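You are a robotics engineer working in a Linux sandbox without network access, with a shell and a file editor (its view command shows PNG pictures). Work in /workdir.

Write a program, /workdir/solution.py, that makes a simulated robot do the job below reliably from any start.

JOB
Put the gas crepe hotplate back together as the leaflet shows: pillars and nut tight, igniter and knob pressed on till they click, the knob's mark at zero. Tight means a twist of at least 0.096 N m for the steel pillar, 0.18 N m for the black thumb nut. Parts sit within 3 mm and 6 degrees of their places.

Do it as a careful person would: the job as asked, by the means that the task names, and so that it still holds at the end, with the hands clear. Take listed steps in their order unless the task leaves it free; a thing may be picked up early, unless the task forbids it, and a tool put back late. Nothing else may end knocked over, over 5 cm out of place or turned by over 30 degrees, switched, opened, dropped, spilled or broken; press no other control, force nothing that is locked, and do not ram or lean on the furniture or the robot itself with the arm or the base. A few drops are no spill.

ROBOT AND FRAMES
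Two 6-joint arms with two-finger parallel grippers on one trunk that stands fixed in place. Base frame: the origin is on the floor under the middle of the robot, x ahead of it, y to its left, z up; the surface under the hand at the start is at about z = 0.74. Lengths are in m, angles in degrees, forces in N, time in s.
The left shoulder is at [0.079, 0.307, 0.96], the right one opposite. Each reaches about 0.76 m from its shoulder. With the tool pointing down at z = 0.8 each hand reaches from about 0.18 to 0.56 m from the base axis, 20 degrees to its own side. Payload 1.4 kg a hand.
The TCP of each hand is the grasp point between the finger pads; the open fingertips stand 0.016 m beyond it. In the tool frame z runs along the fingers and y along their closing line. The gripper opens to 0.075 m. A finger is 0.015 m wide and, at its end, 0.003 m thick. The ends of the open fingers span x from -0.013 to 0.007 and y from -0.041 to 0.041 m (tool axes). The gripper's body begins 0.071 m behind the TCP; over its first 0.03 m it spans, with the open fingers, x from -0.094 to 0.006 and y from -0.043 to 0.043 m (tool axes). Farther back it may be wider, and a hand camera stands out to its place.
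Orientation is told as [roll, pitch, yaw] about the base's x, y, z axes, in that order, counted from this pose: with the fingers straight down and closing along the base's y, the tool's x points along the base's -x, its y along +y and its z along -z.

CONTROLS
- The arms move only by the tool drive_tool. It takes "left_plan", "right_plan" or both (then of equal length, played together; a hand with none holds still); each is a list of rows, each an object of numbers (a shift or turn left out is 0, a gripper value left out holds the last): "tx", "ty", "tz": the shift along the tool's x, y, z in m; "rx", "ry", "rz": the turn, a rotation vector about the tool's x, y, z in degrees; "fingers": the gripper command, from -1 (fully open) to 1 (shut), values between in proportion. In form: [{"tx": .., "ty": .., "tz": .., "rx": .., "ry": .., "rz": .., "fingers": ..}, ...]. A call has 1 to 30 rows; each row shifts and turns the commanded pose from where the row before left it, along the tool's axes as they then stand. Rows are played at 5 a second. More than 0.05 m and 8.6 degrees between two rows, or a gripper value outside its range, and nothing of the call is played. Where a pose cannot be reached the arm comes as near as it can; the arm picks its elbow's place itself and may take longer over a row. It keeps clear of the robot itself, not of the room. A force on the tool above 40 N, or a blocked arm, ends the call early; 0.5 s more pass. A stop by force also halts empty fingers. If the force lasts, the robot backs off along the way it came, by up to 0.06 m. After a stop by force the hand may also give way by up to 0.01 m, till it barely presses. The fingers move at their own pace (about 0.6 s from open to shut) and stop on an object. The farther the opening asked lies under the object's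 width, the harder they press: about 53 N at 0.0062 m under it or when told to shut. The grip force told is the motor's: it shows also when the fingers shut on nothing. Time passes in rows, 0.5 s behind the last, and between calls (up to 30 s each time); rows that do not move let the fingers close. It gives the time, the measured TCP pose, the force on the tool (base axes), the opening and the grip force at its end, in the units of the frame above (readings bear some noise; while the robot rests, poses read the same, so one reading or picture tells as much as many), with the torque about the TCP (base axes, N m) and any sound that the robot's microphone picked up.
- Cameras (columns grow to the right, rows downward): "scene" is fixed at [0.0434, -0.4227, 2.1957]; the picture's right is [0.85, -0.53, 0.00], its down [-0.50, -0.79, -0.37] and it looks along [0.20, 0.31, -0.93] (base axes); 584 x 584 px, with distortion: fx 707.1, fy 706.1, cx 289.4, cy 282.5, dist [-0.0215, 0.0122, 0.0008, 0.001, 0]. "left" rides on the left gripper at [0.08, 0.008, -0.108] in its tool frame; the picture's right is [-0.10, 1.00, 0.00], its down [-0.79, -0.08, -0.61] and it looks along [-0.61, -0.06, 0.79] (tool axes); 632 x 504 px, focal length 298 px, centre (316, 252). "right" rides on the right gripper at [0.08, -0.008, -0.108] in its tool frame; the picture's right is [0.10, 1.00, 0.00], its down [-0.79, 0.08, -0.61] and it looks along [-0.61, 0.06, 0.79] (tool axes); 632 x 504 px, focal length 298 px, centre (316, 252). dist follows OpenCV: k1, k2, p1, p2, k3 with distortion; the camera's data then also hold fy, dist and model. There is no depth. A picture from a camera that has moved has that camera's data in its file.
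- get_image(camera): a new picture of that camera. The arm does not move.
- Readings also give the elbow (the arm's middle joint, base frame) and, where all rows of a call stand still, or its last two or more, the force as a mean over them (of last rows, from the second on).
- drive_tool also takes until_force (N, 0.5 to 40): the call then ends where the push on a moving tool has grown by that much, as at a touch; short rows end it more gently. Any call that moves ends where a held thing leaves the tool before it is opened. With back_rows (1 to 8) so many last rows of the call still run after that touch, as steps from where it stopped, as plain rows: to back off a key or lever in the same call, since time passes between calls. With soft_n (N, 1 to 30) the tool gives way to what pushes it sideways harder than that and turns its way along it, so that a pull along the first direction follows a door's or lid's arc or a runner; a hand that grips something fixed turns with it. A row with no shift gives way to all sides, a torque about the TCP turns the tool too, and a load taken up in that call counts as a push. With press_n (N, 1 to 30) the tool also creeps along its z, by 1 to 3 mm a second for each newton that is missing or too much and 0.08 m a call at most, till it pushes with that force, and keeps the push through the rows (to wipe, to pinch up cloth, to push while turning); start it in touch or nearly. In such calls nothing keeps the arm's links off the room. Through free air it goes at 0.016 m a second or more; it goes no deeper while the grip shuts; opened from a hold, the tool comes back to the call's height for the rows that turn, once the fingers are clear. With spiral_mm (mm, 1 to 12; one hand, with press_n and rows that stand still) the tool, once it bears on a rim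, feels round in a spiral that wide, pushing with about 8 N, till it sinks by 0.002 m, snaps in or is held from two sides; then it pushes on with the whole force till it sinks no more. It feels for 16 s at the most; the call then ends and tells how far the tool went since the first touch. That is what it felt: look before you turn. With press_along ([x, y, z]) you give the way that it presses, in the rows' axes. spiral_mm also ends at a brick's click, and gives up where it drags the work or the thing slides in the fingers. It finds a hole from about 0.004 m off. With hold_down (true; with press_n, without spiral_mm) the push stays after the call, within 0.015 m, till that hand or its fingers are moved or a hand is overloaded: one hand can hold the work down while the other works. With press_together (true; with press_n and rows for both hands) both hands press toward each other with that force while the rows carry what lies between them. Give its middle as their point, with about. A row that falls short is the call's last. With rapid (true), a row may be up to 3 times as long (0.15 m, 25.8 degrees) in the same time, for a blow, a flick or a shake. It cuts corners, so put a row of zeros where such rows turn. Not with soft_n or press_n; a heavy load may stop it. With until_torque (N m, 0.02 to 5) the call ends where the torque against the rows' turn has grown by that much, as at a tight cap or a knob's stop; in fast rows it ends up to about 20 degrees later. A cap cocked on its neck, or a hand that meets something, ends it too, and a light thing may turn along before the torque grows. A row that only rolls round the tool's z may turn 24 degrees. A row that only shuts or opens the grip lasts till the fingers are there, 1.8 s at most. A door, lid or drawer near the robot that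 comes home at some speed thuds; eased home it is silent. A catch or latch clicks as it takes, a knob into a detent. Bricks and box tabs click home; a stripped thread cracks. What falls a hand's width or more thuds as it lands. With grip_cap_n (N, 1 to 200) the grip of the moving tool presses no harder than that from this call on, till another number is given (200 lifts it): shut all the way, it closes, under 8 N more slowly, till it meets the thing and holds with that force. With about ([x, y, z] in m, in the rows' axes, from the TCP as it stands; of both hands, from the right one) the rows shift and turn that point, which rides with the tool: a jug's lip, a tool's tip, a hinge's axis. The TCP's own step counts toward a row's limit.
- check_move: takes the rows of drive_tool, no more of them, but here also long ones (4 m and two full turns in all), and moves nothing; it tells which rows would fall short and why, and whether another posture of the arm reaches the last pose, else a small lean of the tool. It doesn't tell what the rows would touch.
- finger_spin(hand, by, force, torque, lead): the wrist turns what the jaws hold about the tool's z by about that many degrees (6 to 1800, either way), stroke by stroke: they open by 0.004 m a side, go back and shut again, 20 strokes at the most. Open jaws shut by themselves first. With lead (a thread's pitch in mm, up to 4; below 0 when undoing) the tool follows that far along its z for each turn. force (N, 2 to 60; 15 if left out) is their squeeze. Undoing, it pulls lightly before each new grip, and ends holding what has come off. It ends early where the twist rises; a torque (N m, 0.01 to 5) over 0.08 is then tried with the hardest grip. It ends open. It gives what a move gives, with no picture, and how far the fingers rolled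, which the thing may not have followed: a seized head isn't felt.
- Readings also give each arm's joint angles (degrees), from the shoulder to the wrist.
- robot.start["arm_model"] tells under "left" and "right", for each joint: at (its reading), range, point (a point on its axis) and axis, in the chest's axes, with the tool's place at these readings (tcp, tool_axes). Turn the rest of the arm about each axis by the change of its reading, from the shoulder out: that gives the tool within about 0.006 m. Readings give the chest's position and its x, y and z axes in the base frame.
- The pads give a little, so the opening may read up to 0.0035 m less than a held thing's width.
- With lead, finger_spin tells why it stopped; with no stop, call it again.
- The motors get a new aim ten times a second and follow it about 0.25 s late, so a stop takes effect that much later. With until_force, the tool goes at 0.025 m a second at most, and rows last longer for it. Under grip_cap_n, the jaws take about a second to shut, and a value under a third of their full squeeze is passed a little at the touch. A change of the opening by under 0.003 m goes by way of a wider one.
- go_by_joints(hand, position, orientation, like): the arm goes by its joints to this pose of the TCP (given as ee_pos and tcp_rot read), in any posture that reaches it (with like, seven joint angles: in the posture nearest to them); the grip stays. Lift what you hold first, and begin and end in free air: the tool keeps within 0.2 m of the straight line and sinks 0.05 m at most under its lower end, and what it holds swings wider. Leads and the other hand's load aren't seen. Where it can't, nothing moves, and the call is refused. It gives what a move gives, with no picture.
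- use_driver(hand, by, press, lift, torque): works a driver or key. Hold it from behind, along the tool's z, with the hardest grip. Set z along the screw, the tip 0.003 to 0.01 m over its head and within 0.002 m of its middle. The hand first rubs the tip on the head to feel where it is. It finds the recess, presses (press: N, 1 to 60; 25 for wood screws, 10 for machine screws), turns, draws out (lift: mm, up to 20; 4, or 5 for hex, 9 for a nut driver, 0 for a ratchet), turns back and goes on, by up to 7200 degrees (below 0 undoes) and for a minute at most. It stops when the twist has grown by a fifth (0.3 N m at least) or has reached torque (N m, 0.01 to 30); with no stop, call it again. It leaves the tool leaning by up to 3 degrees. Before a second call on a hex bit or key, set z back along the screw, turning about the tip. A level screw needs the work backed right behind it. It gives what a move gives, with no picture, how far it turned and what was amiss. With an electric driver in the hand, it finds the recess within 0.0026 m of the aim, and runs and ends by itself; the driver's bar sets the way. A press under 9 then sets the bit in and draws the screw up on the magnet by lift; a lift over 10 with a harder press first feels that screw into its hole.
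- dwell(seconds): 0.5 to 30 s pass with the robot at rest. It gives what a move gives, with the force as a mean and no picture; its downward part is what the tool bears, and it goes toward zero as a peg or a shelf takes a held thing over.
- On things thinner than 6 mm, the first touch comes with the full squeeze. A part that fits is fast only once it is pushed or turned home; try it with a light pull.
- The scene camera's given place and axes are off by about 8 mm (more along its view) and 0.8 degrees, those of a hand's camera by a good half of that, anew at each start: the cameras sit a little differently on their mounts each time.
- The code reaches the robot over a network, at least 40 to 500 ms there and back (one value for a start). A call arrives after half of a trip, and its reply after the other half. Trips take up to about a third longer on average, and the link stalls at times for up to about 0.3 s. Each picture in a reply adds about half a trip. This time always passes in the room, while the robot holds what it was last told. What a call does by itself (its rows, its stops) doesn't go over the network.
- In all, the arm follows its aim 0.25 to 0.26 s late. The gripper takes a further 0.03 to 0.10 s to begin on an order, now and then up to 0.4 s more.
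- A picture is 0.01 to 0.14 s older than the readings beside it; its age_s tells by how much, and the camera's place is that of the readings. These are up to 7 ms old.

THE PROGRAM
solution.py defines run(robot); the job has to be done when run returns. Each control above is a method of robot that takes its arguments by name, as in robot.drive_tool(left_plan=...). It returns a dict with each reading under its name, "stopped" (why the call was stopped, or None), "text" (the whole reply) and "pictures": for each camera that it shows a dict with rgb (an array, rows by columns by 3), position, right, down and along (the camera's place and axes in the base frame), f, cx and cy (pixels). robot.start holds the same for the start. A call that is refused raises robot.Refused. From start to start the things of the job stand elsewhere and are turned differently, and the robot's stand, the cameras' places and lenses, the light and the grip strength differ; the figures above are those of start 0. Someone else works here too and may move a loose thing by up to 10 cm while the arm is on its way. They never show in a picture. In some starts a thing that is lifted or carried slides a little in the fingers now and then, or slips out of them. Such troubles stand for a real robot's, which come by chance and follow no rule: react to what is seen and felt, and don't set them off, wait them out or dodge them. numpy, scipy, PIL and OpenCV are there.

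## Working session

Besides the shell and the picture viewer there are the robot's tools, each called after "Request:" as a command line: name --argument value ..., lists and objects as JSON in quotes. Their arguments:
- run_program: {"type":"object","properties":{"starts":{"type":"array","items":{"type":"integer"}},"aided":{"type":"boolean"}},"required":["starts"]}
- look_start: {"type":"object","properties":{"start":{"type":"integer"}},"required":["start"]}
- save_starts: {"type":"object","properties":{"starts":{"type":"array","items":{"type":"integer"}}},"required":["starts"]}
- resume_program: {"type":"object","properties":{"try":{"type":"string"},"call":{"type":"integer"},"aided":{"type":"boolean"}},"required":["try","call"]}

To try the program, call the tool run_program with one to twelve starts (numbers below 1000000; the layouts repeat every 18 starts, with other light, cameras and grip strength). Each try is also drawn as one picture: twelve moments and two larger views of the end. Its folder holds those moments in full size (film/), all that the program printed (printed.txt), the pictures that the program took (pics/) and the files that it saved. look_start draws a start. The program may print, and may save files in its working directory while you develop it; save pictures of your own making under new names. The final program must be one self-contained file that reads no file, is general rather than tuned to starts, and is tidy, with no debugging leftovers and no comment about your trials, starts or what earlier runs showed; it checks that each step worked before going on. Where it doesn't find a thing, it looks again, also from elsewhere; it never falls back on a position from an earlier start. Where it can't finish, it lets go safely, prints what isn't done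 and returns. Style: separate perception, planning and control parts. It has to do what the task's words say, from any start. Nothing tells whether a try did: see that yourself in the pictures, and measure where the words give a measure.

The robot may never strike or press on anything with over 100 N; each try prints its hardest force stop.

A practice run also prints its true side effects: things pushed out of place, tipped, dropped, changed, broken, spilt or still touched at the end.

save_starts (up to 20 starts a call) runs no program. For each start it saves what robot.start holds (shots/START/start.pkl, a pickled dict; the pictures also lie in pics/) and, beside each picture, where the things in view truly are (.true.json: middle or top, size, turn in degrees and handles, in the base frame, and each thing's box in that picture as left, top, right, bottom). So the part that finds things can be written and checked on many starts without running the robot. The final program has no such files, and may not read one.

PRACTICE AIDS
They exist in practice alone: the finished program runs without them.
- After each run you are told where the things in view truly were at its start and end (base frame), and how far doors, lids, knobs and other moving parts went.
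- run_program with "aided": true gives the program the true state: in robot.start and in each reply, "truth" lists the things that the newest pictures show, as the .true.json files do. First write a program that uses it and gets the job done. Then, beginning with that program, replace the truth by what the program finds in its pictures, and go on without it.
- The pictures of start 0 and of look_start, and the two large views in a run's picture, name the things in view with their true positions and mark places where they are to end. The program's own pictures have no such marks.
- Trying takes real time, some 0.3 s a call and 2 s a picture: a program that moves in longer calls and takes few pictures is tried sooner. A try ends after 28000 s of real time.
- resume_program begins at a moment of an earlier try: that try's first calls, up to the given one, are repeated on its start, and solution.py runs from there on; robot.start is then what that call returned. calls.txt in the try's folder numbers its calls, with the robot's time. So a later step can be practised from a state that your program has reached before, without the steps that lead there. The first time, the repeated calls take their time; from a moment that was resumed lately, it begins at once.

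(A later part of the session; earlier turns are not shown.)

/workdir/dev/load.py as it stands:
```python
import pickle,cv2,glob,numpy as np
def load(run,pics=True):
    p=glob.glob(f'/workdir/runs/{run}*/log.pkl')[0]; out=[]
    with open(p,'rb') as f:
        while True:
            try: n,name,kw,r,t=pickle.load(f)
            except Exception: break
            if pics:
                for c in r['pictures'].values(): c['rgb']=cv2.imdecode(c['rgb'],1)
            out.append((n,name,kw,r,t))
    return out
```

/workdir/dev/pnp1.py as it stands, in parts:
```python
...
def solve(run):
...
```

Request:
run_program --starts '[0,7]' --aided true

```text
start 0: the program ran to its end; ended at 82 s after 87 calls; force stops 0; side effects: none; picture: runs/005_start0/film.png
truly, at the start (base frame, m): hotplate body middle [0.408, 0.067, 0.787], turned -92.0 degrees; blue drip shield middle [0.512, -0.169, 0.749], turned -88.0 degrees; copper sleeve middle [0.634, -0.005, 0.75], turned 78.0 degrees; star burner middle [0.448, -0.4, 0.751], turned -59.0 degrees; brass flame cap middle [0.327, -0.124, 0.748], turned -176.0 degrees; brass flame cap middle [0.38, -0.264, 0.748], turned -52.0 degrees; brass flame cap middle [0.258, -0.313, 0.748], turned -155.0 degrees; brass flame cap middle [0.378, -0.134, 0.748], turned 66.0 degrees; brass flame cap middle [0.244, -0.243, 0.748], turned -178.0 degrees; brass flame cap middle [0.274, -0.131, 0.748], turned 90.0 degrees; baking plate middle [0.479, 0.351, 0.762], turned -86.0 degrees; steel pillar middle [0.257, 0.546, 0.774], turned -48.0 degrees; steel pillar middle [0.315, 0.428, 0.749], turned 110.0 degrees; steel pillar middle [0.227, 0.395, 0.786], turned 112.0 degrees; white igniter middle [0.242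, 0.283, 0.769], turned -87.0 degrees; black thumb nut middle [0.581, -0.318, 0.748], turned -3.0 degrees
truly, at the end (base frame, m): hotplate body middle [0.408, 0.067, 0.787], turned -92.0 degrees; blue drip shield middle [0.539, -0.107, 0.749], turned -91.0 degrees; copper sleeve middle [0.634, -0.005, 0.75], turned 78.0 degrees; star burner middle [0.448, -0.4, 0.751], turned -59.0 degrees; brass flame cap middle [0.327, -0.124, 0.748], turned -176.0 degrees; brass flame cap middle [0.378, -0.134, 0.748], turned 66.0 degrees; brass flame cap middle [0.244, -0.243, 0.748], turned -178.0 degrees; brass flame cap middle [0.274, -0.131, 0.748], turned 90.0 degrees; baking plate middle [0.479, 0.351, 0.762], turned -86.0 degrees; steel pillar middle [0.257, 0.546, 0.774], turned -48.0 degrees; steel pillar middle [0.315, 0.428, 0.749], turned 110.0 degrees; steel pillar middle [0.227, 0.395, 0.786], turned 112.0 degrees; white igniter middle [0.242, 0.283, 0.769], turned -87.0 degrees; black thumb nut middle [0.581, -0.318, 0.748], turned -3.0 degrees; gas knob middle [0.285, 0.247, 0.751], turned 176.0 degrees; peg board middle [0.252, 0.411, 0.75], turned -92.0 degrees
no ik right [0.398 0.067 0.777] 0.22 0 75.0
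no ik right [0.398 0.067 0.777] 0.22 0 -70.0
no ik right [0.468 0.067 0.777] 0.2 -15 30.0
no ik right [0.308 0.067 0.777] 0.2 5 0

start 7: the program ran to its end; ended at 77 s after 85 calls; force stops 0; side effects: none; picture: runs/005_start7/film.png
truly, at the start (base frame, m): hotplate body middle [0.425, 0.075, 0.787], turned -90.0 degrees; blue drip shield middle [0.419, -0.191, 0.749], turned -89.0 degrees; copper sleeve middle [0.449, -0.358, 0.75], turned -39.0 degrees; star burner middle [0.317, -0.372, 0.751], turned 15.0 degrees; brass flame cap middle [0.271, -0.093, 0.748], turned -56.0 degrees; brass flame cap middle [0.225, 0.043, 0.748], turned -20.0 degrees; brass flame cap middle [0.305, -0.216, 0.748], turned 144.0 degrees; brass flame cap middle [0.643, -0.268, 0.748], turned 160.0 degrees; brass flame cap middle [0.556, -0.103, 0.748], turned -58.0 degrees; brass flame cap middle [0.616, 0.1, 0.748], turned -173.0 degrees; baking plate middle [0.478, 0.351, 0.762], turned -83.0 degrees; steel pillar middle [0.401, 0.528, 0.774], turned 43.0 degrees; steel pillar middle [0.292, 0.488, 0.774], turned -78.0 degrees; steel pillar middle [0.264, 0.346, 0.786], turned 102.0 degrees; white igniter middle [0.226, 0.294, 0.748], turned 102.0 degrees; black thumb nut middle [0.678, -0.14, 0.748], turned -60.0 degrees
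truly, at the end (base frame, m): hotplate body middle [0.425, 0.075, 0.787], turned -90.0 degrees; blue drip shield middle [0.419, -0.191, 0.749], turned -89.0 degrees; copper sleeve middle [0.449, -0.358, 0.75], turned -39.0 degrees; star burner middle [0.317, -0.372, 0.751], turned 15.0 degrees; brass flame cap middle [0.271, -0.093, 0.748], turned -56.0 degrees; brass flame cap middle [0.225, 0.043, 0.748], turned -20.0 degrees; brass flame cap middle [0.305, -0.216, 0.748], turned 144.0 degrees; brass flame cap middle [0.643, -0.268, 0.748], turned 160.0 degrees; brass flame cap middle [0.616, 0.1, 0.748], turned -173.0 degrees; baking plate middle [0.478, 0.351, 0.762], turned -83.0 degrees; steel pillar middle [0.401, 0.528, 0.774], turned 43.0 degrees; steel pillar middle [0.292, 0.488, 0.774], turned -78.0 degrees; steel pillar middle [0.264, 0.346, 0.786], turned 102.0 degrees; white igniter middle [0.226, 0.294, 0.748], turned 102.0 degrees; black thumb nut middle [0.678, -0.14, 0.748], turned -60.0 degrees; gas knob middle [0.227, 0.173, 0.751], turned -143.0 degrees
no ik right [0.415 0.075 0.777] 0.22 0 75.0
no ik right [0.415 0.075 0.777] 0.22 0 -70.0
no ik right [0.485 0.075 0.777] 0.2 -15 30.0
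no ik right [0.325 0.075 0.777] 0.2 5 0
refused right [ 0.317 -0.372  0.751] 0.15 -40 0
```

```bash
cd /workdir/dev; python3 -c "
from load import *
for run in ('005','006'):
  L=load(run,False); print(L[0][4],L[-1][4]-L[0][4], sum(1 for l in L if l[1]=='get_image'))
"
```

```text
1797881727.9845562 131.4626066684723 28Traceback (most recent call last):
  File "<string>", line 4, in <module>
    L=load(run,False); print(L[0][4],L[-1][4]-L[0][4], sum(1 for l in L if l[1]=='get_image'))
  File "/workdir/dev/load.py", line 3, in load
    p=glob.glob(f'/workdir/runs/{run}*/log.pkl')[0]; out=[]
      ~~~~~~~~~~~~~~~~~~~~~~~~~~~~~~~~~~~~~~~~~~^^^
IndexError: list index out of range
```

```bash
cd /workdir/dev && sed -i "s#p=glob.glob(f'/workdir/runs/{run}\*/log.pkl')\[0\]#p=sorted(glob.glob(f'/workdir/runs/{run}/log.pkl') or glob.glob(f'/workdir/runs/{run}*/log.pkl'))[0]#" load.py && python3 -c "
from load import *
for run in ('005_start0','005_start7'):
  L=load(run,False); print(L[0][4],L[-1][4]-L[0][4], sum(1 for l in L if l[1]=='get_image'))
L=[r['pictures'][kw['camera']]['rgb'] for n,name,kw,r,t in load('005_start0') if name=='get_image']
m=np.vstack([np.hstack([L[i][:370] for i in (0,1,5)]),np.hstack([L[i][:370] for i in (7,9,13)]),np.hstack([L[i][:370] for i in (14,15,16)])])
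cv2.imwrite('../view/a.png',m[...,::-1])
print(len(L))
"
```

```text
1797881727.7940395 140.88685512542725 29
1797881727.9845562 131.4626066684723 28
29
```

View /workdir/view/a.png

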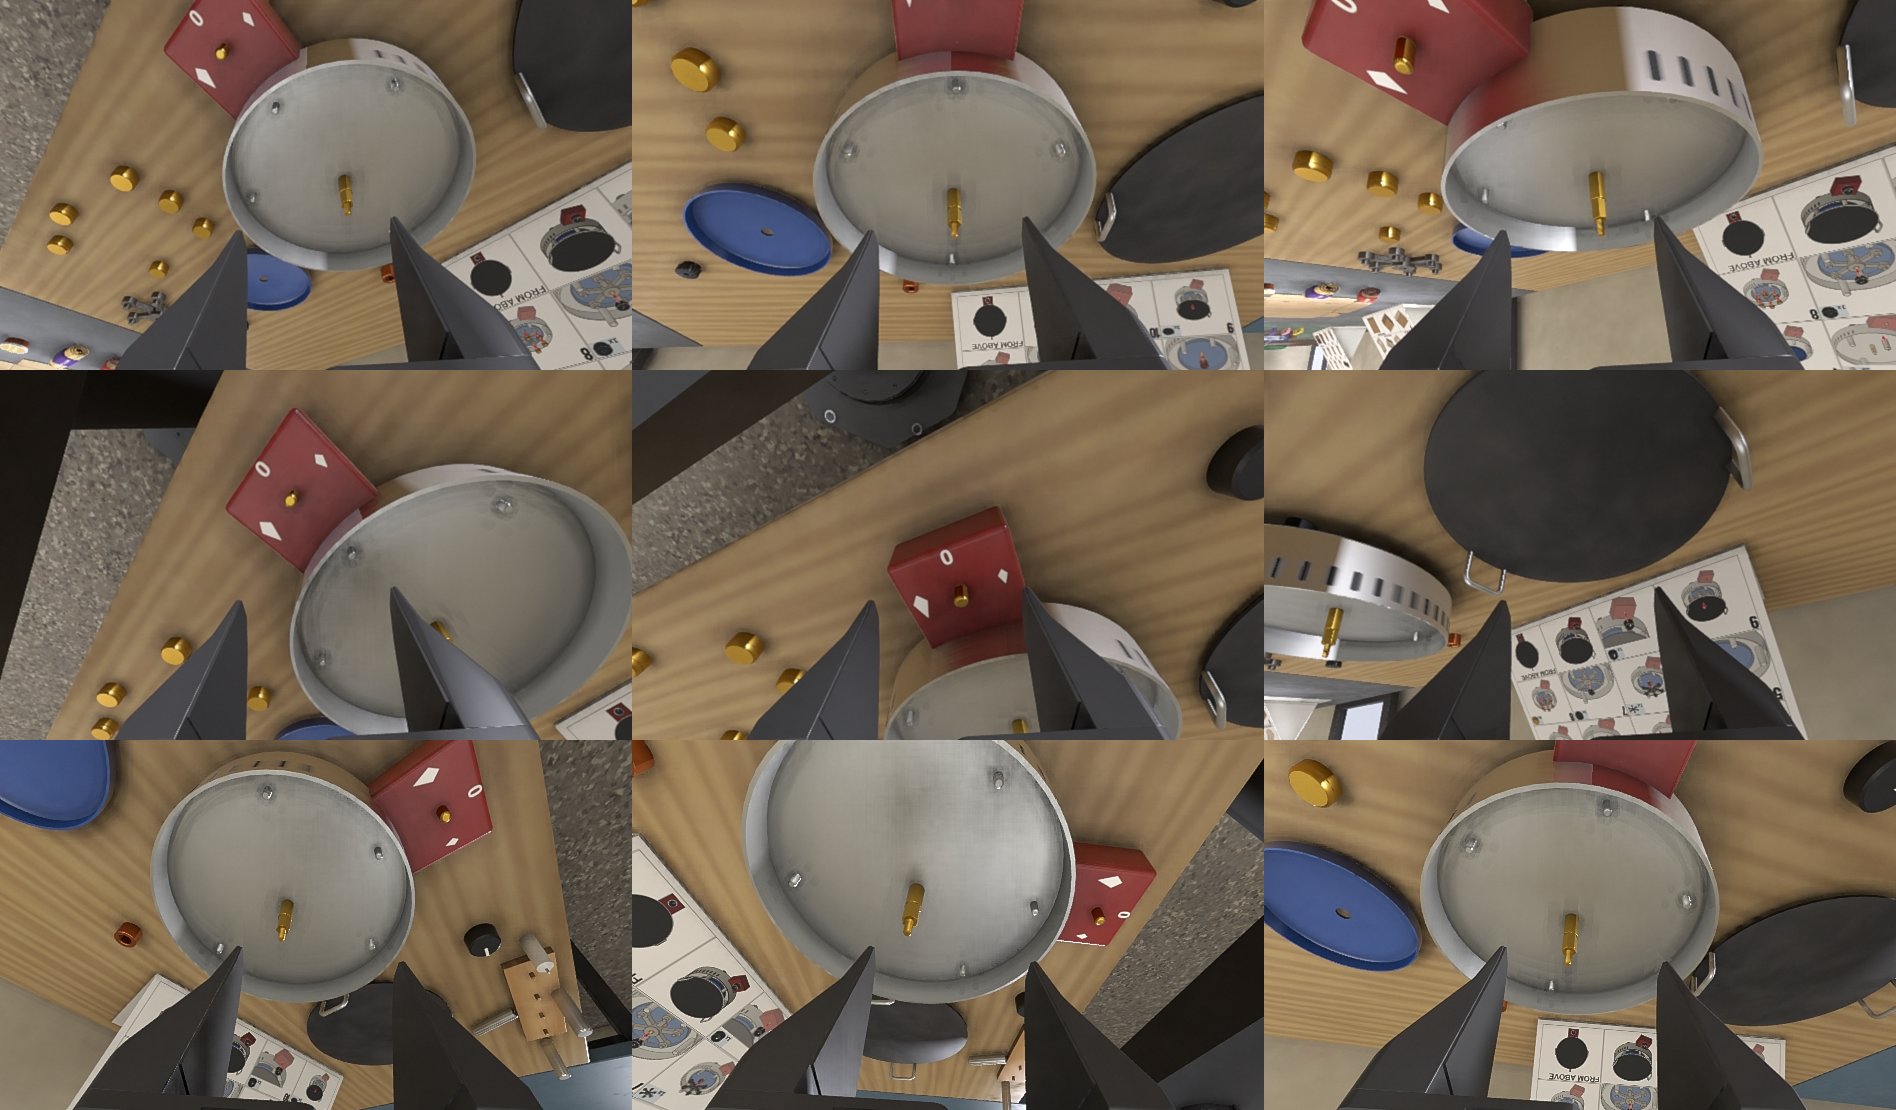

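```bash
cd /workdir/dev && python3 -c "
from load import *
L=[r['pictures'][kw['camera']]['rgb'] for n,name,kw,r,t in load('005_start0') if name=='get_image']
c=lambda i,x0,y0,s=2: cv2.resize(L[i][y0:y0+int(400/s),x0:x0+int(632/s)],(632,400),interpolation=cv2.INTER_CUBIC)
m=np.vstack([np.hstack([c(10,158,30),c(11,158,30),c(21,100,10,1.5)]),np.hstack([c(22,230,130,4),c(23,140,40,1.8),c(24,140,60,1.8)]),np.hstack([L[i][104:] for i in (25,27,28)])])
cv2.imwrite('../view/a.png',m[...,::-1])
"
```

```text
(no output)
```

View /workdir/view/a.png

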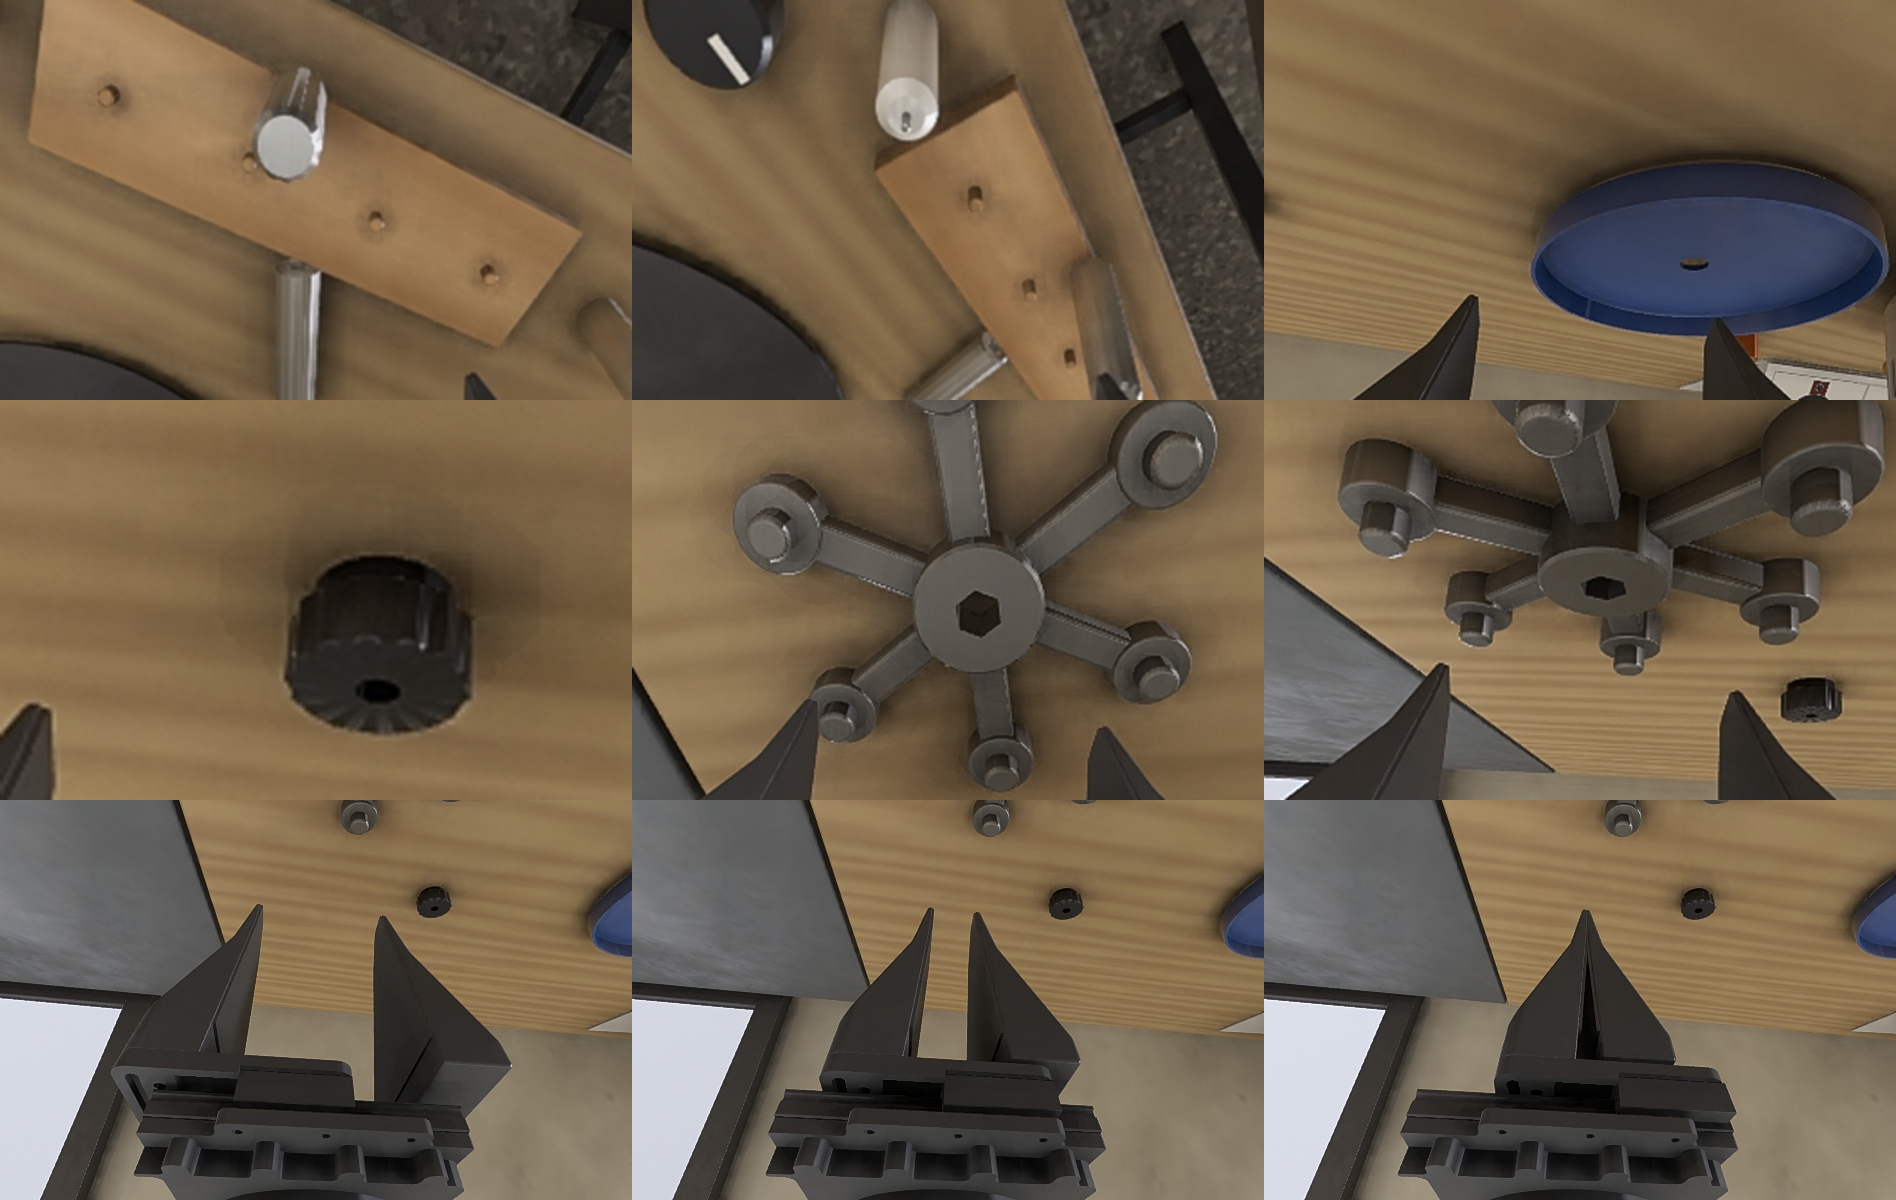

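```bash
cd /workdir/dev && python3 -c "
from load import *
from kin import *
L=[r['pictures'][kw['camera']]['rgb'] for n,name,kw,r,t in load('005_start0') if name=='get_image']
M=[r['pictures'][kw['camera']]['rgb'] for n,name,kw,r,t in load('005_start7') if name=='get_image']
c=lambda im,x,y,s=5: cv2.resize(im[y-40:y+40,x-47:x+47],(470,400),interpolation=cv2.INTER_CUBIC)
m=np.vstack([np.hstack([c(L[5],335,205),c(L[5],140,55),c(L[7],292,128),c(L[7],500,130)]),np.hstack([c(L[7],350,180),c(L[15],282,168),c(L[15],165,140),c(L[15],420,170)])])
cv2.imwrite('../view/a.png',m[...,::-1])
np.set_printoptions(precision=4,suppress=True)
for h in ('left','right'):
  A=[]
  for s in range(18):
    d=pickle.load(open(f'../shots/{s}/start.pkl','rb'));m=d['arm_model'][h];R=np.array(m['tool_axes']).T;p=d['pictures'][h]
    A.append(np.r_[R.T@(p['position']-d[h+'_ee_pos']),R.T@p['right'],R.T@p['down'],R.T@p['along']])
  print(np.mean(A,0).round(5).tolist(),np.std(A,0))
"
```

```text
[0.07983, 0.00781, -0.10813, -0.09703, 0.99527, 0.0002, -0.78715, -0.07662, -0.61201, -0.60911, -0.05956, 0.79084] [0.0004 0.0004 0.0001 0.0008 0.0001 0.0009 0.0004 0.0006 0.0005 0.0005
 0.0011 0.0004]
[0.07979, -0.00785, -0.10859, 0.0979, 0.99522, 7e-05, -0.78712, 0.07747, -0.61195, -0.60901, 0.05985, 0.79093] [0.0002 0.0002 0.0001 0.0009 0.0001 0.0008 0.0004 0.0007 0.0006 0.0005
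 0.001  0.0004]
```

View /workdir/view/a.png

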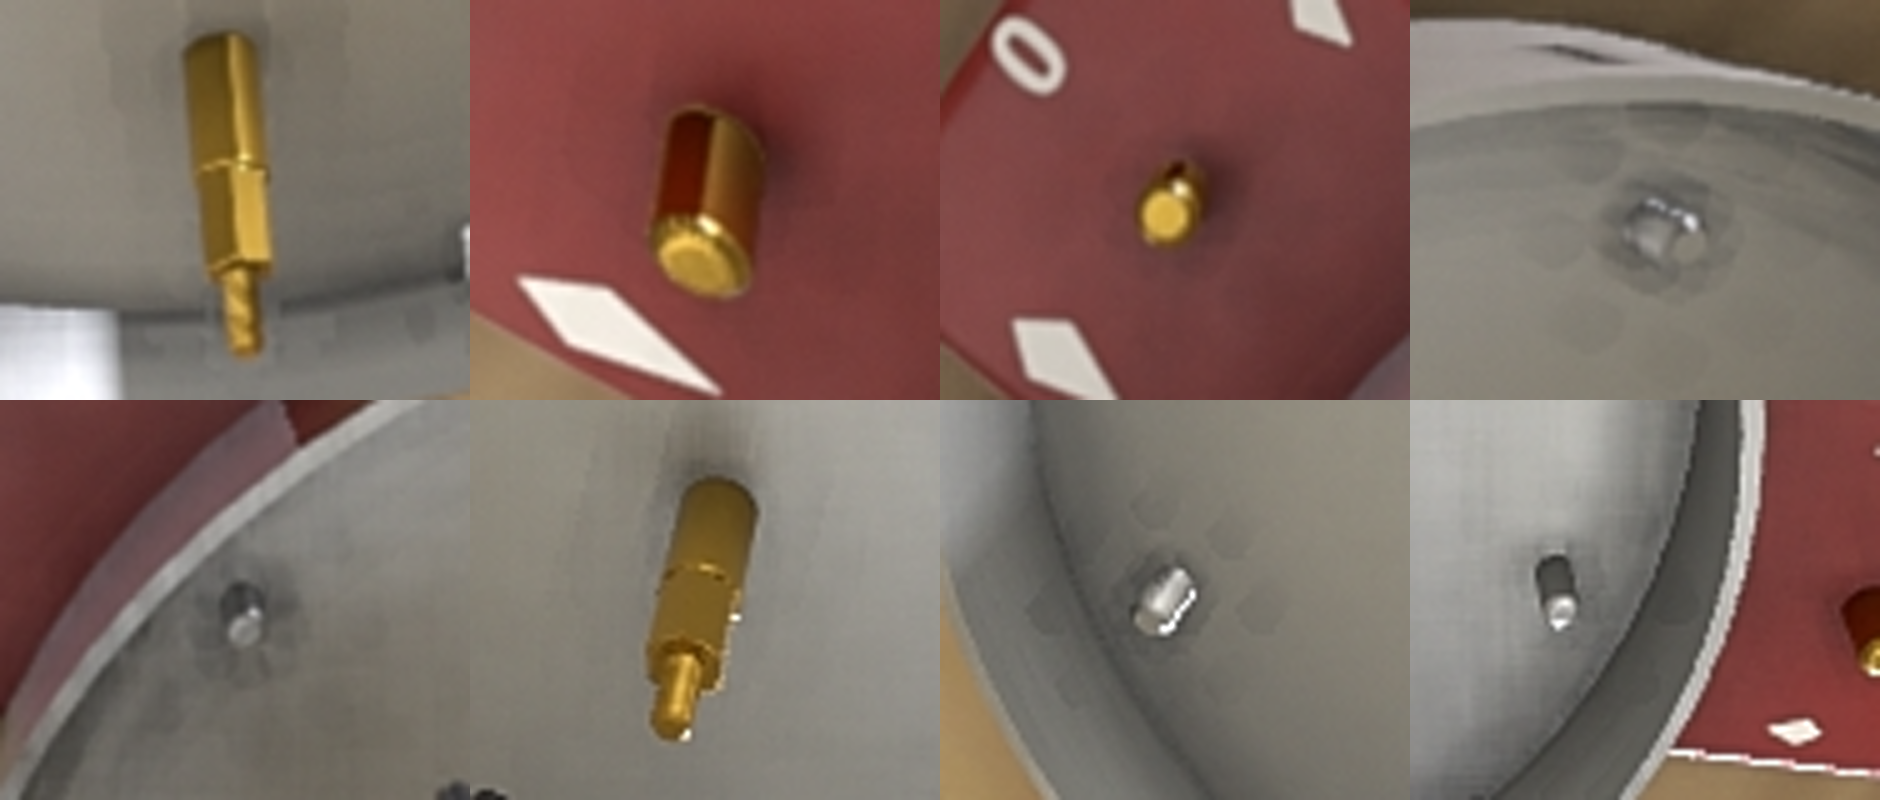

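```bash
mkdir -p /workdir/src && cd /workdir/src && cat > a_kin.py <<'EOF'
# ======================================================================================
# Geometry and kinematics
# ======================================================================================

UP = np.array([0.0, 0.0, 1.0])
TOOL_DOWN = np.diag([-1.0, 1.0, -1.0])
HANDS = ("left", "right")
SIDE = {"left": 1.0, "right": -1.0}
OTHER = {"left": "right", "right": "left"}
JOINT_RANGE = np.array([[-148, 173], [-88, 118], [2, 175], [-88, 88], [2, 178], [-118, 118]], float)
UPPER_ARM = 0.264
FOREARM = np.array([0.245, 0.0, 0.06])
FOREARM_LENGTH = float(np.linalg.norm(FOREARM))
FOREARM_BEND = math.degrees(math.atan2(FOREARM[2], FOREARM[0]))
WRIST_LINK = 0.074
WRIST_TO_TCP = np.array([0.044, 0.0, 0.1664])
MAX_OPENING = 0.075


def rot_x(deg):
    c, s = math.cos(math.radians(deg)), math.sin(math.radians(deg))
    return np.array([[1, 0, 0], [0, c, -s], [0, s, c]])


def rot_y(deg):
    c, s = math.cos(math.radians(deg)), math.sin(math.radians(deg))
    return np.array([[c, 0, s], [0, 1, 0], [-s, 0, c]])


def rot_z(deg):
    c, s = math.cos(math.radians(deg)), math.sin(math.radians(deg))
    return np.array([[c, -s, 0], [s, c, 0], [0, 0, 1]])


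def rot_vec(deg):
    """Rotation matrix of a rotation vector given in degrees."""
    return cv2.Rodrigues(np.radians(np.asarray(deg, float)))[0]


def vec_of(R):
    """Rotation vector, in degrees, of a rotation matrix."""
    return np.degrees(Rotation.from_matrix(R).as_rotvec())


def unit(v):
    v = np.asarray(v, float)
    return v / np.maximum(np.linalg.norm(v, axis=-1, keepdims=True), 1e-12)


def length(v):
    return float(np.linalg.norm(v))


def wrap(deg, period=360.0):
    return (deg + period / 2) % period - period / 2


def heading(v):
    return math.degrees(math.atan2(v[1], v[0]))


def bearing(deg):
    return np.array([math.cos(math.radians(deg)), math.sin(math.radians(deg)), 0.0])


def angle_between(a, b):
    return math.degrees(math.acos(float(np.clip(unit(a) @ unit(b), -1, 1))))


def turn_onto(a, b):
    """The smallest rotation that takes direction a to direction b."""
    return rot_vec(unit(np.cross(a, b)) * angle_between(a, b))


class Pose:
    """A rigid transform: position p and axes R."""

    def __init__(self, p=(0.0, 0.0, 0.0), R=None):
        self.p = np.array(p, float)
        self.R = np.eye(3) if R is None else np.array(R, float)

    def __matmul__(self, other):
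        return Pose(self.p + self.R @ other.p, self.R @ other.R)

    def inv(self):
        return Pose(-self.R.T @ self.p, self.R.T)

    def apply(self, points):
        return np.asarray(points, float) @ self.R.T + self.p

    def shifted(self, by):
        return Pose(self.p + by, self.R)

    def raised(self, by):
        return Pose(self.p + UP * by, self.R)

    def turned(self, R, about):
        return Pose(about + R @ (self.p - about), R @ self.R)

    def nudged(self, x):
        """Shifted by x[:3] (mm) and turned by x[3:] (degrees), both in the parent's axes."""
        return Pose(self.p + np.asarray(x[:3]) / 1000, rot_vec(x[3:6]) @ self.R)

    def minus(self, other):
        """The nudge that leads from other to this pose."""
        return np.r_[(self.p - other.p) * 1000, vec_of(self.R @ other.R.T)]

    def blend(self, other, t):
        return self.nudged(other.minus(self) * t)

    @property
    def yaw(self):
        return heading(self.R[:, 0])

    @property
    def tilt(self):
        return angle_between(self.R[:, 2], UP)


def arm_base(hand):
    return np.array([0.06, 0.3 * SIDE[hand], 0.96])


def arm_chain(hand, q):
    """Shoulder, elbow, wrist pitch joint, wrist centre and tool pose for six joint angles."""
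    s = SIDE[hand]
    swivel = rot_z(-s * q[0])
    shoulder = arm_base(hand) + swivel[:, 0] * 0.02
    elbow = shoulder + swivel @ rot_y(q[1])[:, 2] * UPPER_ARM
    knuckle = elbow + swivel @ rot_y(q[1] + q[2] - 90) @ FOREARM
    pitched = swivel @ rot_y(q[1] + q[2] + q[3] - 180)
    wrist = knuckle - pitched[:, 2] * WRIST_LINK
    R = pitched @ rot_x(s * (q[4] - 90)) @ rot_z(s * q[5]) @ TOOL_DOWN
    return shoulder, elbow, knuckle, wrist, Pose(wrist + R @ WRIST_TO_TCP, R)


def forward(hand, q):
    return arm_chain(hand, q)[4]


def inverse(hand, tool):
    """Joint angles (elbow up) for a tool pose; a pose too far off gives the stretched arm."""
    s = SIDE[hand]
    w = tool.p - tool.R @ WRIST_TO_TCP - arm_base(hand)
    swivel = heading(w)
    M = rot_z(-swivel) @ tool.R @ TOOL_DOWN
    pitch = math.degrees(math.atan2(M[0, 2], M[2, 2]))
    lean = -math.degrees(math.asin(float(np.clip(M[1, 2], -1, 1))))
    roll = math.degrees(math.atan2(M[1, 0], M[1, 1]))
    ahead = math.hypot(w[0], w[1]) - 0.02 + WRIST_LINK * math.sin(math.radians(pitch))
    above = w[2] + WRIST_LINK * math.cos(math.radians(pitch))
    c = (ahead ** 2 + above ** 2 - UPPER_ARM ** 2 - FOREARM_LENGTH ** 2) / (2 * UPPER_ARM * FOREARM_LENGTH)
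    c = min(1.0, max(-1.0, c))
    bend = math.acos(c)
    q2 = math.degrees(math.atan2(ahead, above)
                      - math.atan2(FOREARM_LENGTH * math.sin(bend), UPPER_ARM + FOREARM_LENGTH * c))
    q3 = math.degrees(bend) + FOREARM_BEND
    return np.array([-s * swivel, q2, q3, pitch + 180 - q2 - q3, 90 + s * lean, s * roll])


def joint_margin(q):
    """Degrees left to the nearest joint limit or to the stretched elbow."""
    return float(min((q - JOINT_RANGE[:, 0]).min(), (JOINT_RANGE[:, 1] - q).min(), (q[2] - FOREARM_BEND - 8) / 2))


def read_pose(reply, hand):
    roll, pitch, yaw = reply[hand + "_tcp_rot"]
    return Pose(reply[hand + "_ee_pos"], rot_z(yaw) @ rot_y(pitch) @ rot_x(roll) @ TOOL_DOWN)


def tool_axes(yaw, lean=0.0):
    """Axes of a tool whose fingers lean by so many degrees from straight down toward the heading yaw."""
    return rot_z(yaw) @ rot_y(-lean) @ TOOL_DOWN

EOF
cat > head.py <<'EOF'
import math

import cv2
import numpy as np
from scipy.optimize import least_squares
from scipy.spatial.transform import Rotation

EOF
cd ../dev && cat > geo0.py <<'EOF'
exec(open('../src/head.py').read()+open('../src/a_kin.py').read())
from load import load
np.set_printoptions(precision=4,suppress=True,linewidth=150)
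def ortho(M):
    u,s,v=np.linalg.svd(M); return u@v
MOUNT={'left':Pose([.07983,.00781,-.10813],ortho(np.array([[-0.0975,0.99525,0.0],[-0.78715,-0.0771,-0.612],[-0.6091,-0.0597,0.7909]]).T)),
'right':Pose([.07979,-.00785,-.10859],ortho(np.array([[0.0975,0.99525,0.0],[-0.78715,0.0771,-0.612],[-0.6091,0.0597,0.7909]]).T))}
def views(run):
    V=[];w={'left':.075,'right':.075}
    for n,name,kw,r,t in load(run):
        for h in HANDS: w[h]=r.get(h+'_width',w[h])
        if name!='get_image' or kw['camera']=='scene': continue
        h=kw['camera']; p=r['pictures'][h]
        cam=Pose(p['position'],ortho(np.array([p['right'],p['down'],p['along']]).T))
        V.append(dict(h=h,rgb=p['rgb'],q=inverse(h,cam@MOUNT[h].inv()),cam=cam,w=w[h],n=n))
    return V
def camera(v,x):
    return forward(v['h'],v['q']+x[:6])@MOUNT[v['h']].nudged(x[6:12])
def tri(obs):
    A=np.zeros((3,3));b=np.zeros(3)
    for cam,(u,v) in obs:
        d=cam.R@unit([(u-316)/297.5,(v-252)/297.5,1]);P=np.eye(3)-np.outer(d,d);A+=P;b+=P@cam.p
    return np.linalg.solve(A,b)
if __name__=='__main__':
    V=views('005_start0'); x=np.array([ 0.71,0.25,1.04,-2.34,1.51,0.29,-5.,-0.57,-3,.29,.37,0])
    C=[camera(V[i],x) for i in (14,15,16)]
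    F={'posttop':[(283,199),(275,193),(305,223)],'studR':[(267,54),(367,45),(205,107)],'ign':[(380,116),(405,174),(344,71)],'studL':[(374,208),(332,234),(427,163)],'studF':[(218,211),(161,145),(286,250)]}
    for k,o in F.items(): print(k,tri(zip(C,o)))
    for k,o in {'spindle':[(446,77),(467,181)],'big':[(427,36),(478,142)],'small':[(453,102),(451,196)],'zero':[(475,51),(492,175)],'cornerL':[(492,91),(473,206)]}.items(): print(k,tri(zip(C,o)))
EOF
python3 geo0.py
```

```text
posttop [0.4313 0.0699 0.8302]
studR [ 0.3789 -0.0125  0.789 ]
ign [0.3335 0.0724 0.7919]
studL [0.3846 0.157  0.7876]
studF [0.5255 0.0637 0.7913]
spindle [0.2833 0.0734 0.7938]
big [0.2842 0.046  0.7822]
small [0.2839 0.0986 0.7837]
zero [0.2604 0.0733 0.7836]
cornerL [0.2568 0.1112 0.7791]
```

```bash
cd /workdir/src && cat > b_vision.py <<'EOF'
# ======================================================================================
# Perception: pictures, outlines and edge fitting
# ======================================================================================

def nearest_rotation(M):
    u, _, vt = np.linalg.svd(M)
    return u @ vt


def stated_mount(hand):
    """The hand camera in its tool frame, as the robot's data state it."""
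    s = SIDE[hand]
    axes = np.array([[-0.0975 * s, 0.99525, 0.0], [-0.78715, -0.0771 * s, -0.612], [-0.6091, -0.0597 * s, 0.7909]])
    return Pose([0.0798, 0.00783 * s, -0.10836 + 0.00023 * s], nearest_rotation(axes.T))


MOUNT = {hand: stated_mount(hand) for hand in HANDS}

# Pictures are held as brightness, red minus blue, and red minus green. An edge style is a
# weight for each of these, and whether the weighted value must fall from inside to outside.
CHANNELS = np.array([[1 / 3, 1 / 3, 1 / 3], [1, 0, -1], [1, -1, 0]], np.float32)
ANY_EDGE = (1.0, 0.8, 0.8, 0)
HUE_EDGE = (0.25, 1.0, 1.0, 0)
BRIGHT_EDGE = (1.0, 0.0, 0.0, 1)
DARK_EDGE = (-1.0, 0.0, 0.0, 1)
BRASS_EDGE = (-0.3, 1.0, 0.0, 1)
RED_EDGE = (-0.3, 0.0, 1.0, 1)
BLUE_EDGE = (0.0, -1.0, 0.0, 1)
GREY_EDGE = (0.0, -1.0, -0.5, 1)


class View:
    """One hand-camera picture with the joint readings at which it was taken."""

    def __init__(self, picture, hand, opening):
        self.hand, self.opening = hand, opening
        self.rgb = np.asarray(picture["rgb"], np.float32)
        self.height, self.width = self.rgb.shape[:2]
        self.f, self.centre = float(picture["f"]), np.array([picture["cx"], picture["cy"]], float) - 0.5
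        self.image = cv2.GaussianBlur(self.rgb @ CHANNELS.T, (0, 0), 0.7)
        axes = nearest_rotation(np.array([picture["right"], picture["down"], picture["along"]], float).T)
        self.camera = Pose(picture["position"], axes)
        self.q = inverse(hand, self.camera @ MOUNT[hand].inv())
        self.clear = np.ones((self.height, self.width), np.uint8)

    def pixels(self, points):
        """Pixels of points given in the camera's axes."""
        return points[..., :2] / np.maximum(points[..., 2:], 0.01) * self.f + self.centre

    def project(self, points):
        return self.pixels((np.asarray(points, float) - self.camera.p) @ self.camera.R)

    def rays(self, uv):
        xy = (np.asarray(uv, float) - self.centre) / self.f
        return np.concatenate([xy, np.ones_like(xy[..., :1])], -1) @ self.camera.R.T

    def on_level(self, uv, z):
        """Where the rays through these pixels meet the level plane at height z."""
        d = self.rays(uv)
        return self.camera.p + d * ((z - self.camera.p[2]) / np.minimum(d[..., 2:], -1e-3))

    def shows(self, uv):
        u, v = np.rint(uv[..., 0]).astype(int), np.rint(uv[..., 1]).astype(int)
        inside = (u > 1) & (v > 1) & (u < self.width - 2) & (v < self.height - 2)
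        return inside & (self.clear[np.clip(v, 0, self.height - 1), np.clip(u, 0, self.width - 1)] > 0)

    def sample(self, uv, image=None):
        flat = np.ascontiguousarray(uv, np.float32).reshape(-1, 2)
        count = len(flat)
        flat = np.pad(flat, ((0, -count % 1024 if count else 1024), (0, 0))).reshape(-1, 1024, 2)
        image = self.image if image is None else image
        values = cv2.remap(image, flat, None, cv2.INTER_LINEAR, borderMode=cv2.BORDER_REPLICATE)
        return values.reshape(-1, *image.shape[2:])[:count].reshape(uv.shape[:-1] + image.shape[2:])

    def cover(self, points, margin=2):
        """Marks the hull of these points (camera axes) as hidden."""
        hull = cv2.convexHull(np.rint(np.clip(self.pixels(points), -3000, 3000)).astype(np.int32))
        cv2.fillConvexPoly(self.clear, hull, 0)
        cv2.polylines(self.clear, [hull], True, 0, 2 * margin + 1)


class Outline:
    """Edge samples of a shape: points, tangents, outward directions and edge styles."""

    def __init__(self, points, tangents, outward, style):
        self.points = np.asarray(points, float).reshape(-1, 3)
        self.tangents = np.broadcast_to(tangents, self.points.shape)
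        self.outward = np.broadcast_to(outward, self.points.shape)
        self.style = np.broadcast_to(np.asarray(style, np.float32), (len(self.points), 4))

    def __add__(self, other):
        return Outline(*(np.concatenate(pair) for pair in zip(self.fields(), other.fields())))

    def __len__(self):
        return len(self.points)

    def fields(self):
        return self.points, self.tangents, self.outward, self.style

    def where(self, keep):
        return Outline(*(field[keep] for field in self.fields()))

    def moved(self, pose):
        return Outline(pose.apply(self.points), self.tangents @ pose.R.T, self.outward @ pose.R.T, self.style)


def joined(outlines):
    return Outline(*(np.concatenate(fields) for fields in zip(*(o.fields() for o in outlines))))


def circle(radius, z, style, count, start=0.0, end=360.0, centre=(0.0, 0.0)):
    a = np.radians(start + (end - start) * (np.arange(count) + 0.5) / count)
    radial = np.stack([np.cos(a), np.sin(a), 0 * a], 1)
    return Outline(radial * radius + [centre[0], centre[1], z], np.cross(UP, radial), radial, style)


def segment(a, b, outward, style, count):
    a, b = np.asarray(a, float), np.asarray(b, float)
    t = (np.arange(count)[:, None] + 0.5) / count
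    return Outline(a + (b - a) * t, unit(b - a), outward, style)


def polygon(corners, z, style, count):
    """A level polygon, its corners listed counter-clockwise."""
    corners = np.c_[corners, np.full(len(corners), z)]
    return joined([segment(a, b, np.cross(b - a, UP), style, count)
                   for a, b in zip(corners, np.roll(corners, -1, 0))])


def facing_arc(eye, radius, centre=(0.0, 0.0)):
    """Heading and half width of the side of an upright cylinder that the eye sees."""
    d = eye[:2] - np.asarray(centre)
    return heading(d), math.degrees(math.acos(min(1.0, radius / max(length(d), 1e-6))))


def flanks(eye, radius, low, high, style, count, centre=(0.0, 0.0)):
    """The two straight silhouette lines of an upright cylinder."""
    toward, half = facing_arc(eye, radius, centre)
    lines = []
    for n in (bearing(toward - half), bearing(toward + half)):
        foot = n * radius + [centre[0], centre[1], 0]
        lines.append(segment(foot + UP * low, foot + UP * high, n, style, count))
    return joined(lines)


def edge_normals(view, outline):
    """Pixels and outward picture normals of an outline given in the camera's axes."""
    uv = view.pixels(outline.points)
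    along = unit(view.pixels(outline.points + outline.tangents * 1e-4) - uv)
    normal = along[..., ::-1] * [1, -1]
    out = view.pixels(outline.points + unit(outline.outward) * 1e-4) - uv
    return uv, normal * np.where((normal * out).sum(-1, keepdims=True) < 0, -1, 1)


def edge_strength(step, style):
    """Strength of colour steps (inside minus outside) for each sample's style."""
    weighted = step * style[..., :3]
    return np.where(style[..., 3] > 0, np.maximum(weighted.sum(-1), 0), np.sqrt((weighted ** 2).sum(-1)))


class Edges:
    """Edges found in a view beside the samples of an outline."""

    def __init__(self, view, outline, to_camera, reach):
        seen = outline.moved(to_camera)
        uv, normal = edge_normals(view, seen)
        keep = view.shows(uv) & (seen.points[:, 2] > 0.02)
        uv, normal, style = uv[keep], normal[keep], outline.style[keep]
        steps = np.arange(-reach - 1, reach + 1.01, 0.5)
        line = uv[:, None] + normal[:, None] * steps[:, None]
        side = (normal[:, ::-1] * [1, -1])[:, None] * 1.2
        profile = (view.sample(line) + view.sample(line + side) + view.sample(line - side)) / 3
        strength = edge_strength(profile[:, :-2] - profile[:, 2:], style[:, None]) * view.shows(line[:, 1:-1])
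        inner = strength[:, 1:-1]
        peaks = inner * (inner >= strength[:, :-2]) * (inner >= strength[:, 2:])
        best = np.argmax(peaks * np.exp(-0.7 * (steps[2:-2] / reach) ** 2), 1)
        rows = np.arange(len(uv))
        before, at, after = (strength[rows, best + k] for k in range(3))
        offset = steps[2:-2][best] + 0.25 * np.clip((before - after) / np.minimum(before - 2 * at + after, -1e-6), -1, 1)
        self.view, self.kept = view, keep
        self.points, self.normal = outline.points[keep], normal
        self.found = uv + normal * offset[:, None]
        self.weight = np.clip((peaks[rows, best] - 1.5) / 5.0, 0, 1)

    def misses(self, to_camera):
        return ((self.view.pixels(to_camera.apply(self.points)) - self.found) * self.normal).sum(1)

    def support(self, to_camera, within=1.0):
        """How many samples lie on a clear edge."""
        return float((self.weight * (np.abs(self.misses(to_camera)) < within)).sum())


def fit_edges(sights, x, mean, spread, reaches, noise=0.6):
    """Fits parameters x so that outlines lie on the edges of their views.

    A sight is (view, outline for an eye, camera-from-shape pose for parameters). The prior is
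    mean and spread. Returns the parameters, the information of the edges alone, and the number
    of samples that agree and that were in sight."""
    x, spread = np.array(x, float), np.asarray(spread, float)
    prior = np.diag(1 / spread ** 2)
    for reach in reaches:
        found = [(Edges(view, outline(place(x).inv().p), place(x), reach), place) for view, outline, place in sights]
        weight = np.concatenate([edges.weight for edges, _ in found])

        def misses(at):
            return np.concatenate([edges.misses(place(at)) for edges, place in found])

        r = misses(x)
        J = np.stack([(misses(x + step) - r) / 0.01 for step in np.eye(len(x)) * 0.01], 1)
        dx = np.zeros(len(x))
        for scale in np.geomspace(reach / 1.5, max(reach / 6, 0.45), 6):
            w = weight / (1 + ((r + J @ dx) / scale) ** 2) ** 2 / max(noise, scale) ** 2
            information = J.T @ (J * w[:, None])
            dx = -np.linalg.solve(information + prior, J.T @ (w * r) + prior @ (x - mean))
        x = x + dx
    agree = sum(edges.support(place(x)) for edges, place in found)
    return x, information, agree, len(weight)

EOF
cd ../dev && cat > common.py <<'EOF'
import sys,glob
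for _f in ['head.py']+sorted(x.split('/')[-1] for x in glob.glob('/workdir/src/[a-y]_*.py')):
    exec(compile(open('/workdir/src/'+_f).read(),'/workdir/src/'+_f,'exec'))
from load import load
np.set_printoptions(precision=4,suppress=True,linewidth=170)
def views(run):
    V=[];w={'left':.075,'right':.075}
    for n,name,kw,r,t in load(run):
        for h in HANDS: w[h]=r.get(h+'_width',w[h])
        if name!='get_image' or kw['camera']=='scene': continue
        h=kw['camera']; v=View(r['pictures'][h],h,w[h]); v.n=n; v.truth=r.get('truth'); V.append(v)
    return V
def draw(v,items,s=2,box=None):
    im=cv2.resize(v.rgb.astype(np.uint8),None,fx=s,fy=s,interpolation=cv2.INTER_CUBIC)
    for uv,col in items:
        for u in np.reshape(uv,(-1,2)):
            if np.abs(u).max()<3000: cv2.circle(im,tuple(np.rint(((u+.5)*s-.5)*8).astype(int)),8,col,-1,cv2.LINE_AA,3)
    if box is not None: im=im[int(box[1]*s):int(box[3]*s),int(box[0]*s):int(box[2]*s)]
    return im
def tile(ims,cols,path='/workdir/view/a.png'):
    h=max(i.shape[0] for i in ims);w=max(i.shape[1] for i in ims)
    ims=[np.pad(i,((0,h-i.shape[0]),(0,w-i.shape[1]),(0,0))) for i in ims]
    while len(ims)%cols: ims.append(ims[0]*0)
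    cv2.imwrite(path,np.vstack([np.hstack(ims[i:i+cols]) for i in range(0,len(ims),cols)])[...,::-1])
def ortho_img(v,pose,x0,x1,y0,y1,z,res=.00025):
    """top view: rows = +x downward, cols = +y"""
    X,Y=np.meshgrid(np.arange(x0,x1,res),np.arange(y0,y1,res),indexing='ij')
    return v.sample(v.project(pose.apply(np.stack([X,Y,0*X+z],-1))),v.rgb).astype(np.uint8)
EOF
cat > geo1.py <<'EOF'
from common import *
V=views('005_start0'); x=np.array([ 0.71,0.25,1.04,-2.34,1.51,0.29,-5.,-0.57,-3,.29,.37,0])
B=Pose([.431,.068,.74],rot_z(-2))
ims=[]
for i in (14,15,16):
    v=V[i]; v.camera=forward(v.hand,v.q+x[:6])@MOUNT[v.hand].nudged(x[6:])
    it=[(v.project(B.apply(circle(.116,z,ANY_EDGE,120).points)),c) for z,c in ((.06,(255,0,0)),(.07,(0,255,0)),(.08,(0,0,255)))]
    ims.append(draw(v,it,1.5,(80,0,520,300)))
for i in (14,15): ims.append(ortho_img(V[i],B,-.2,-.1,-.06,.06,.043,.00025))
tile(ims,3)
EOF
python3 geo1.py
```

```text
(no output)
```

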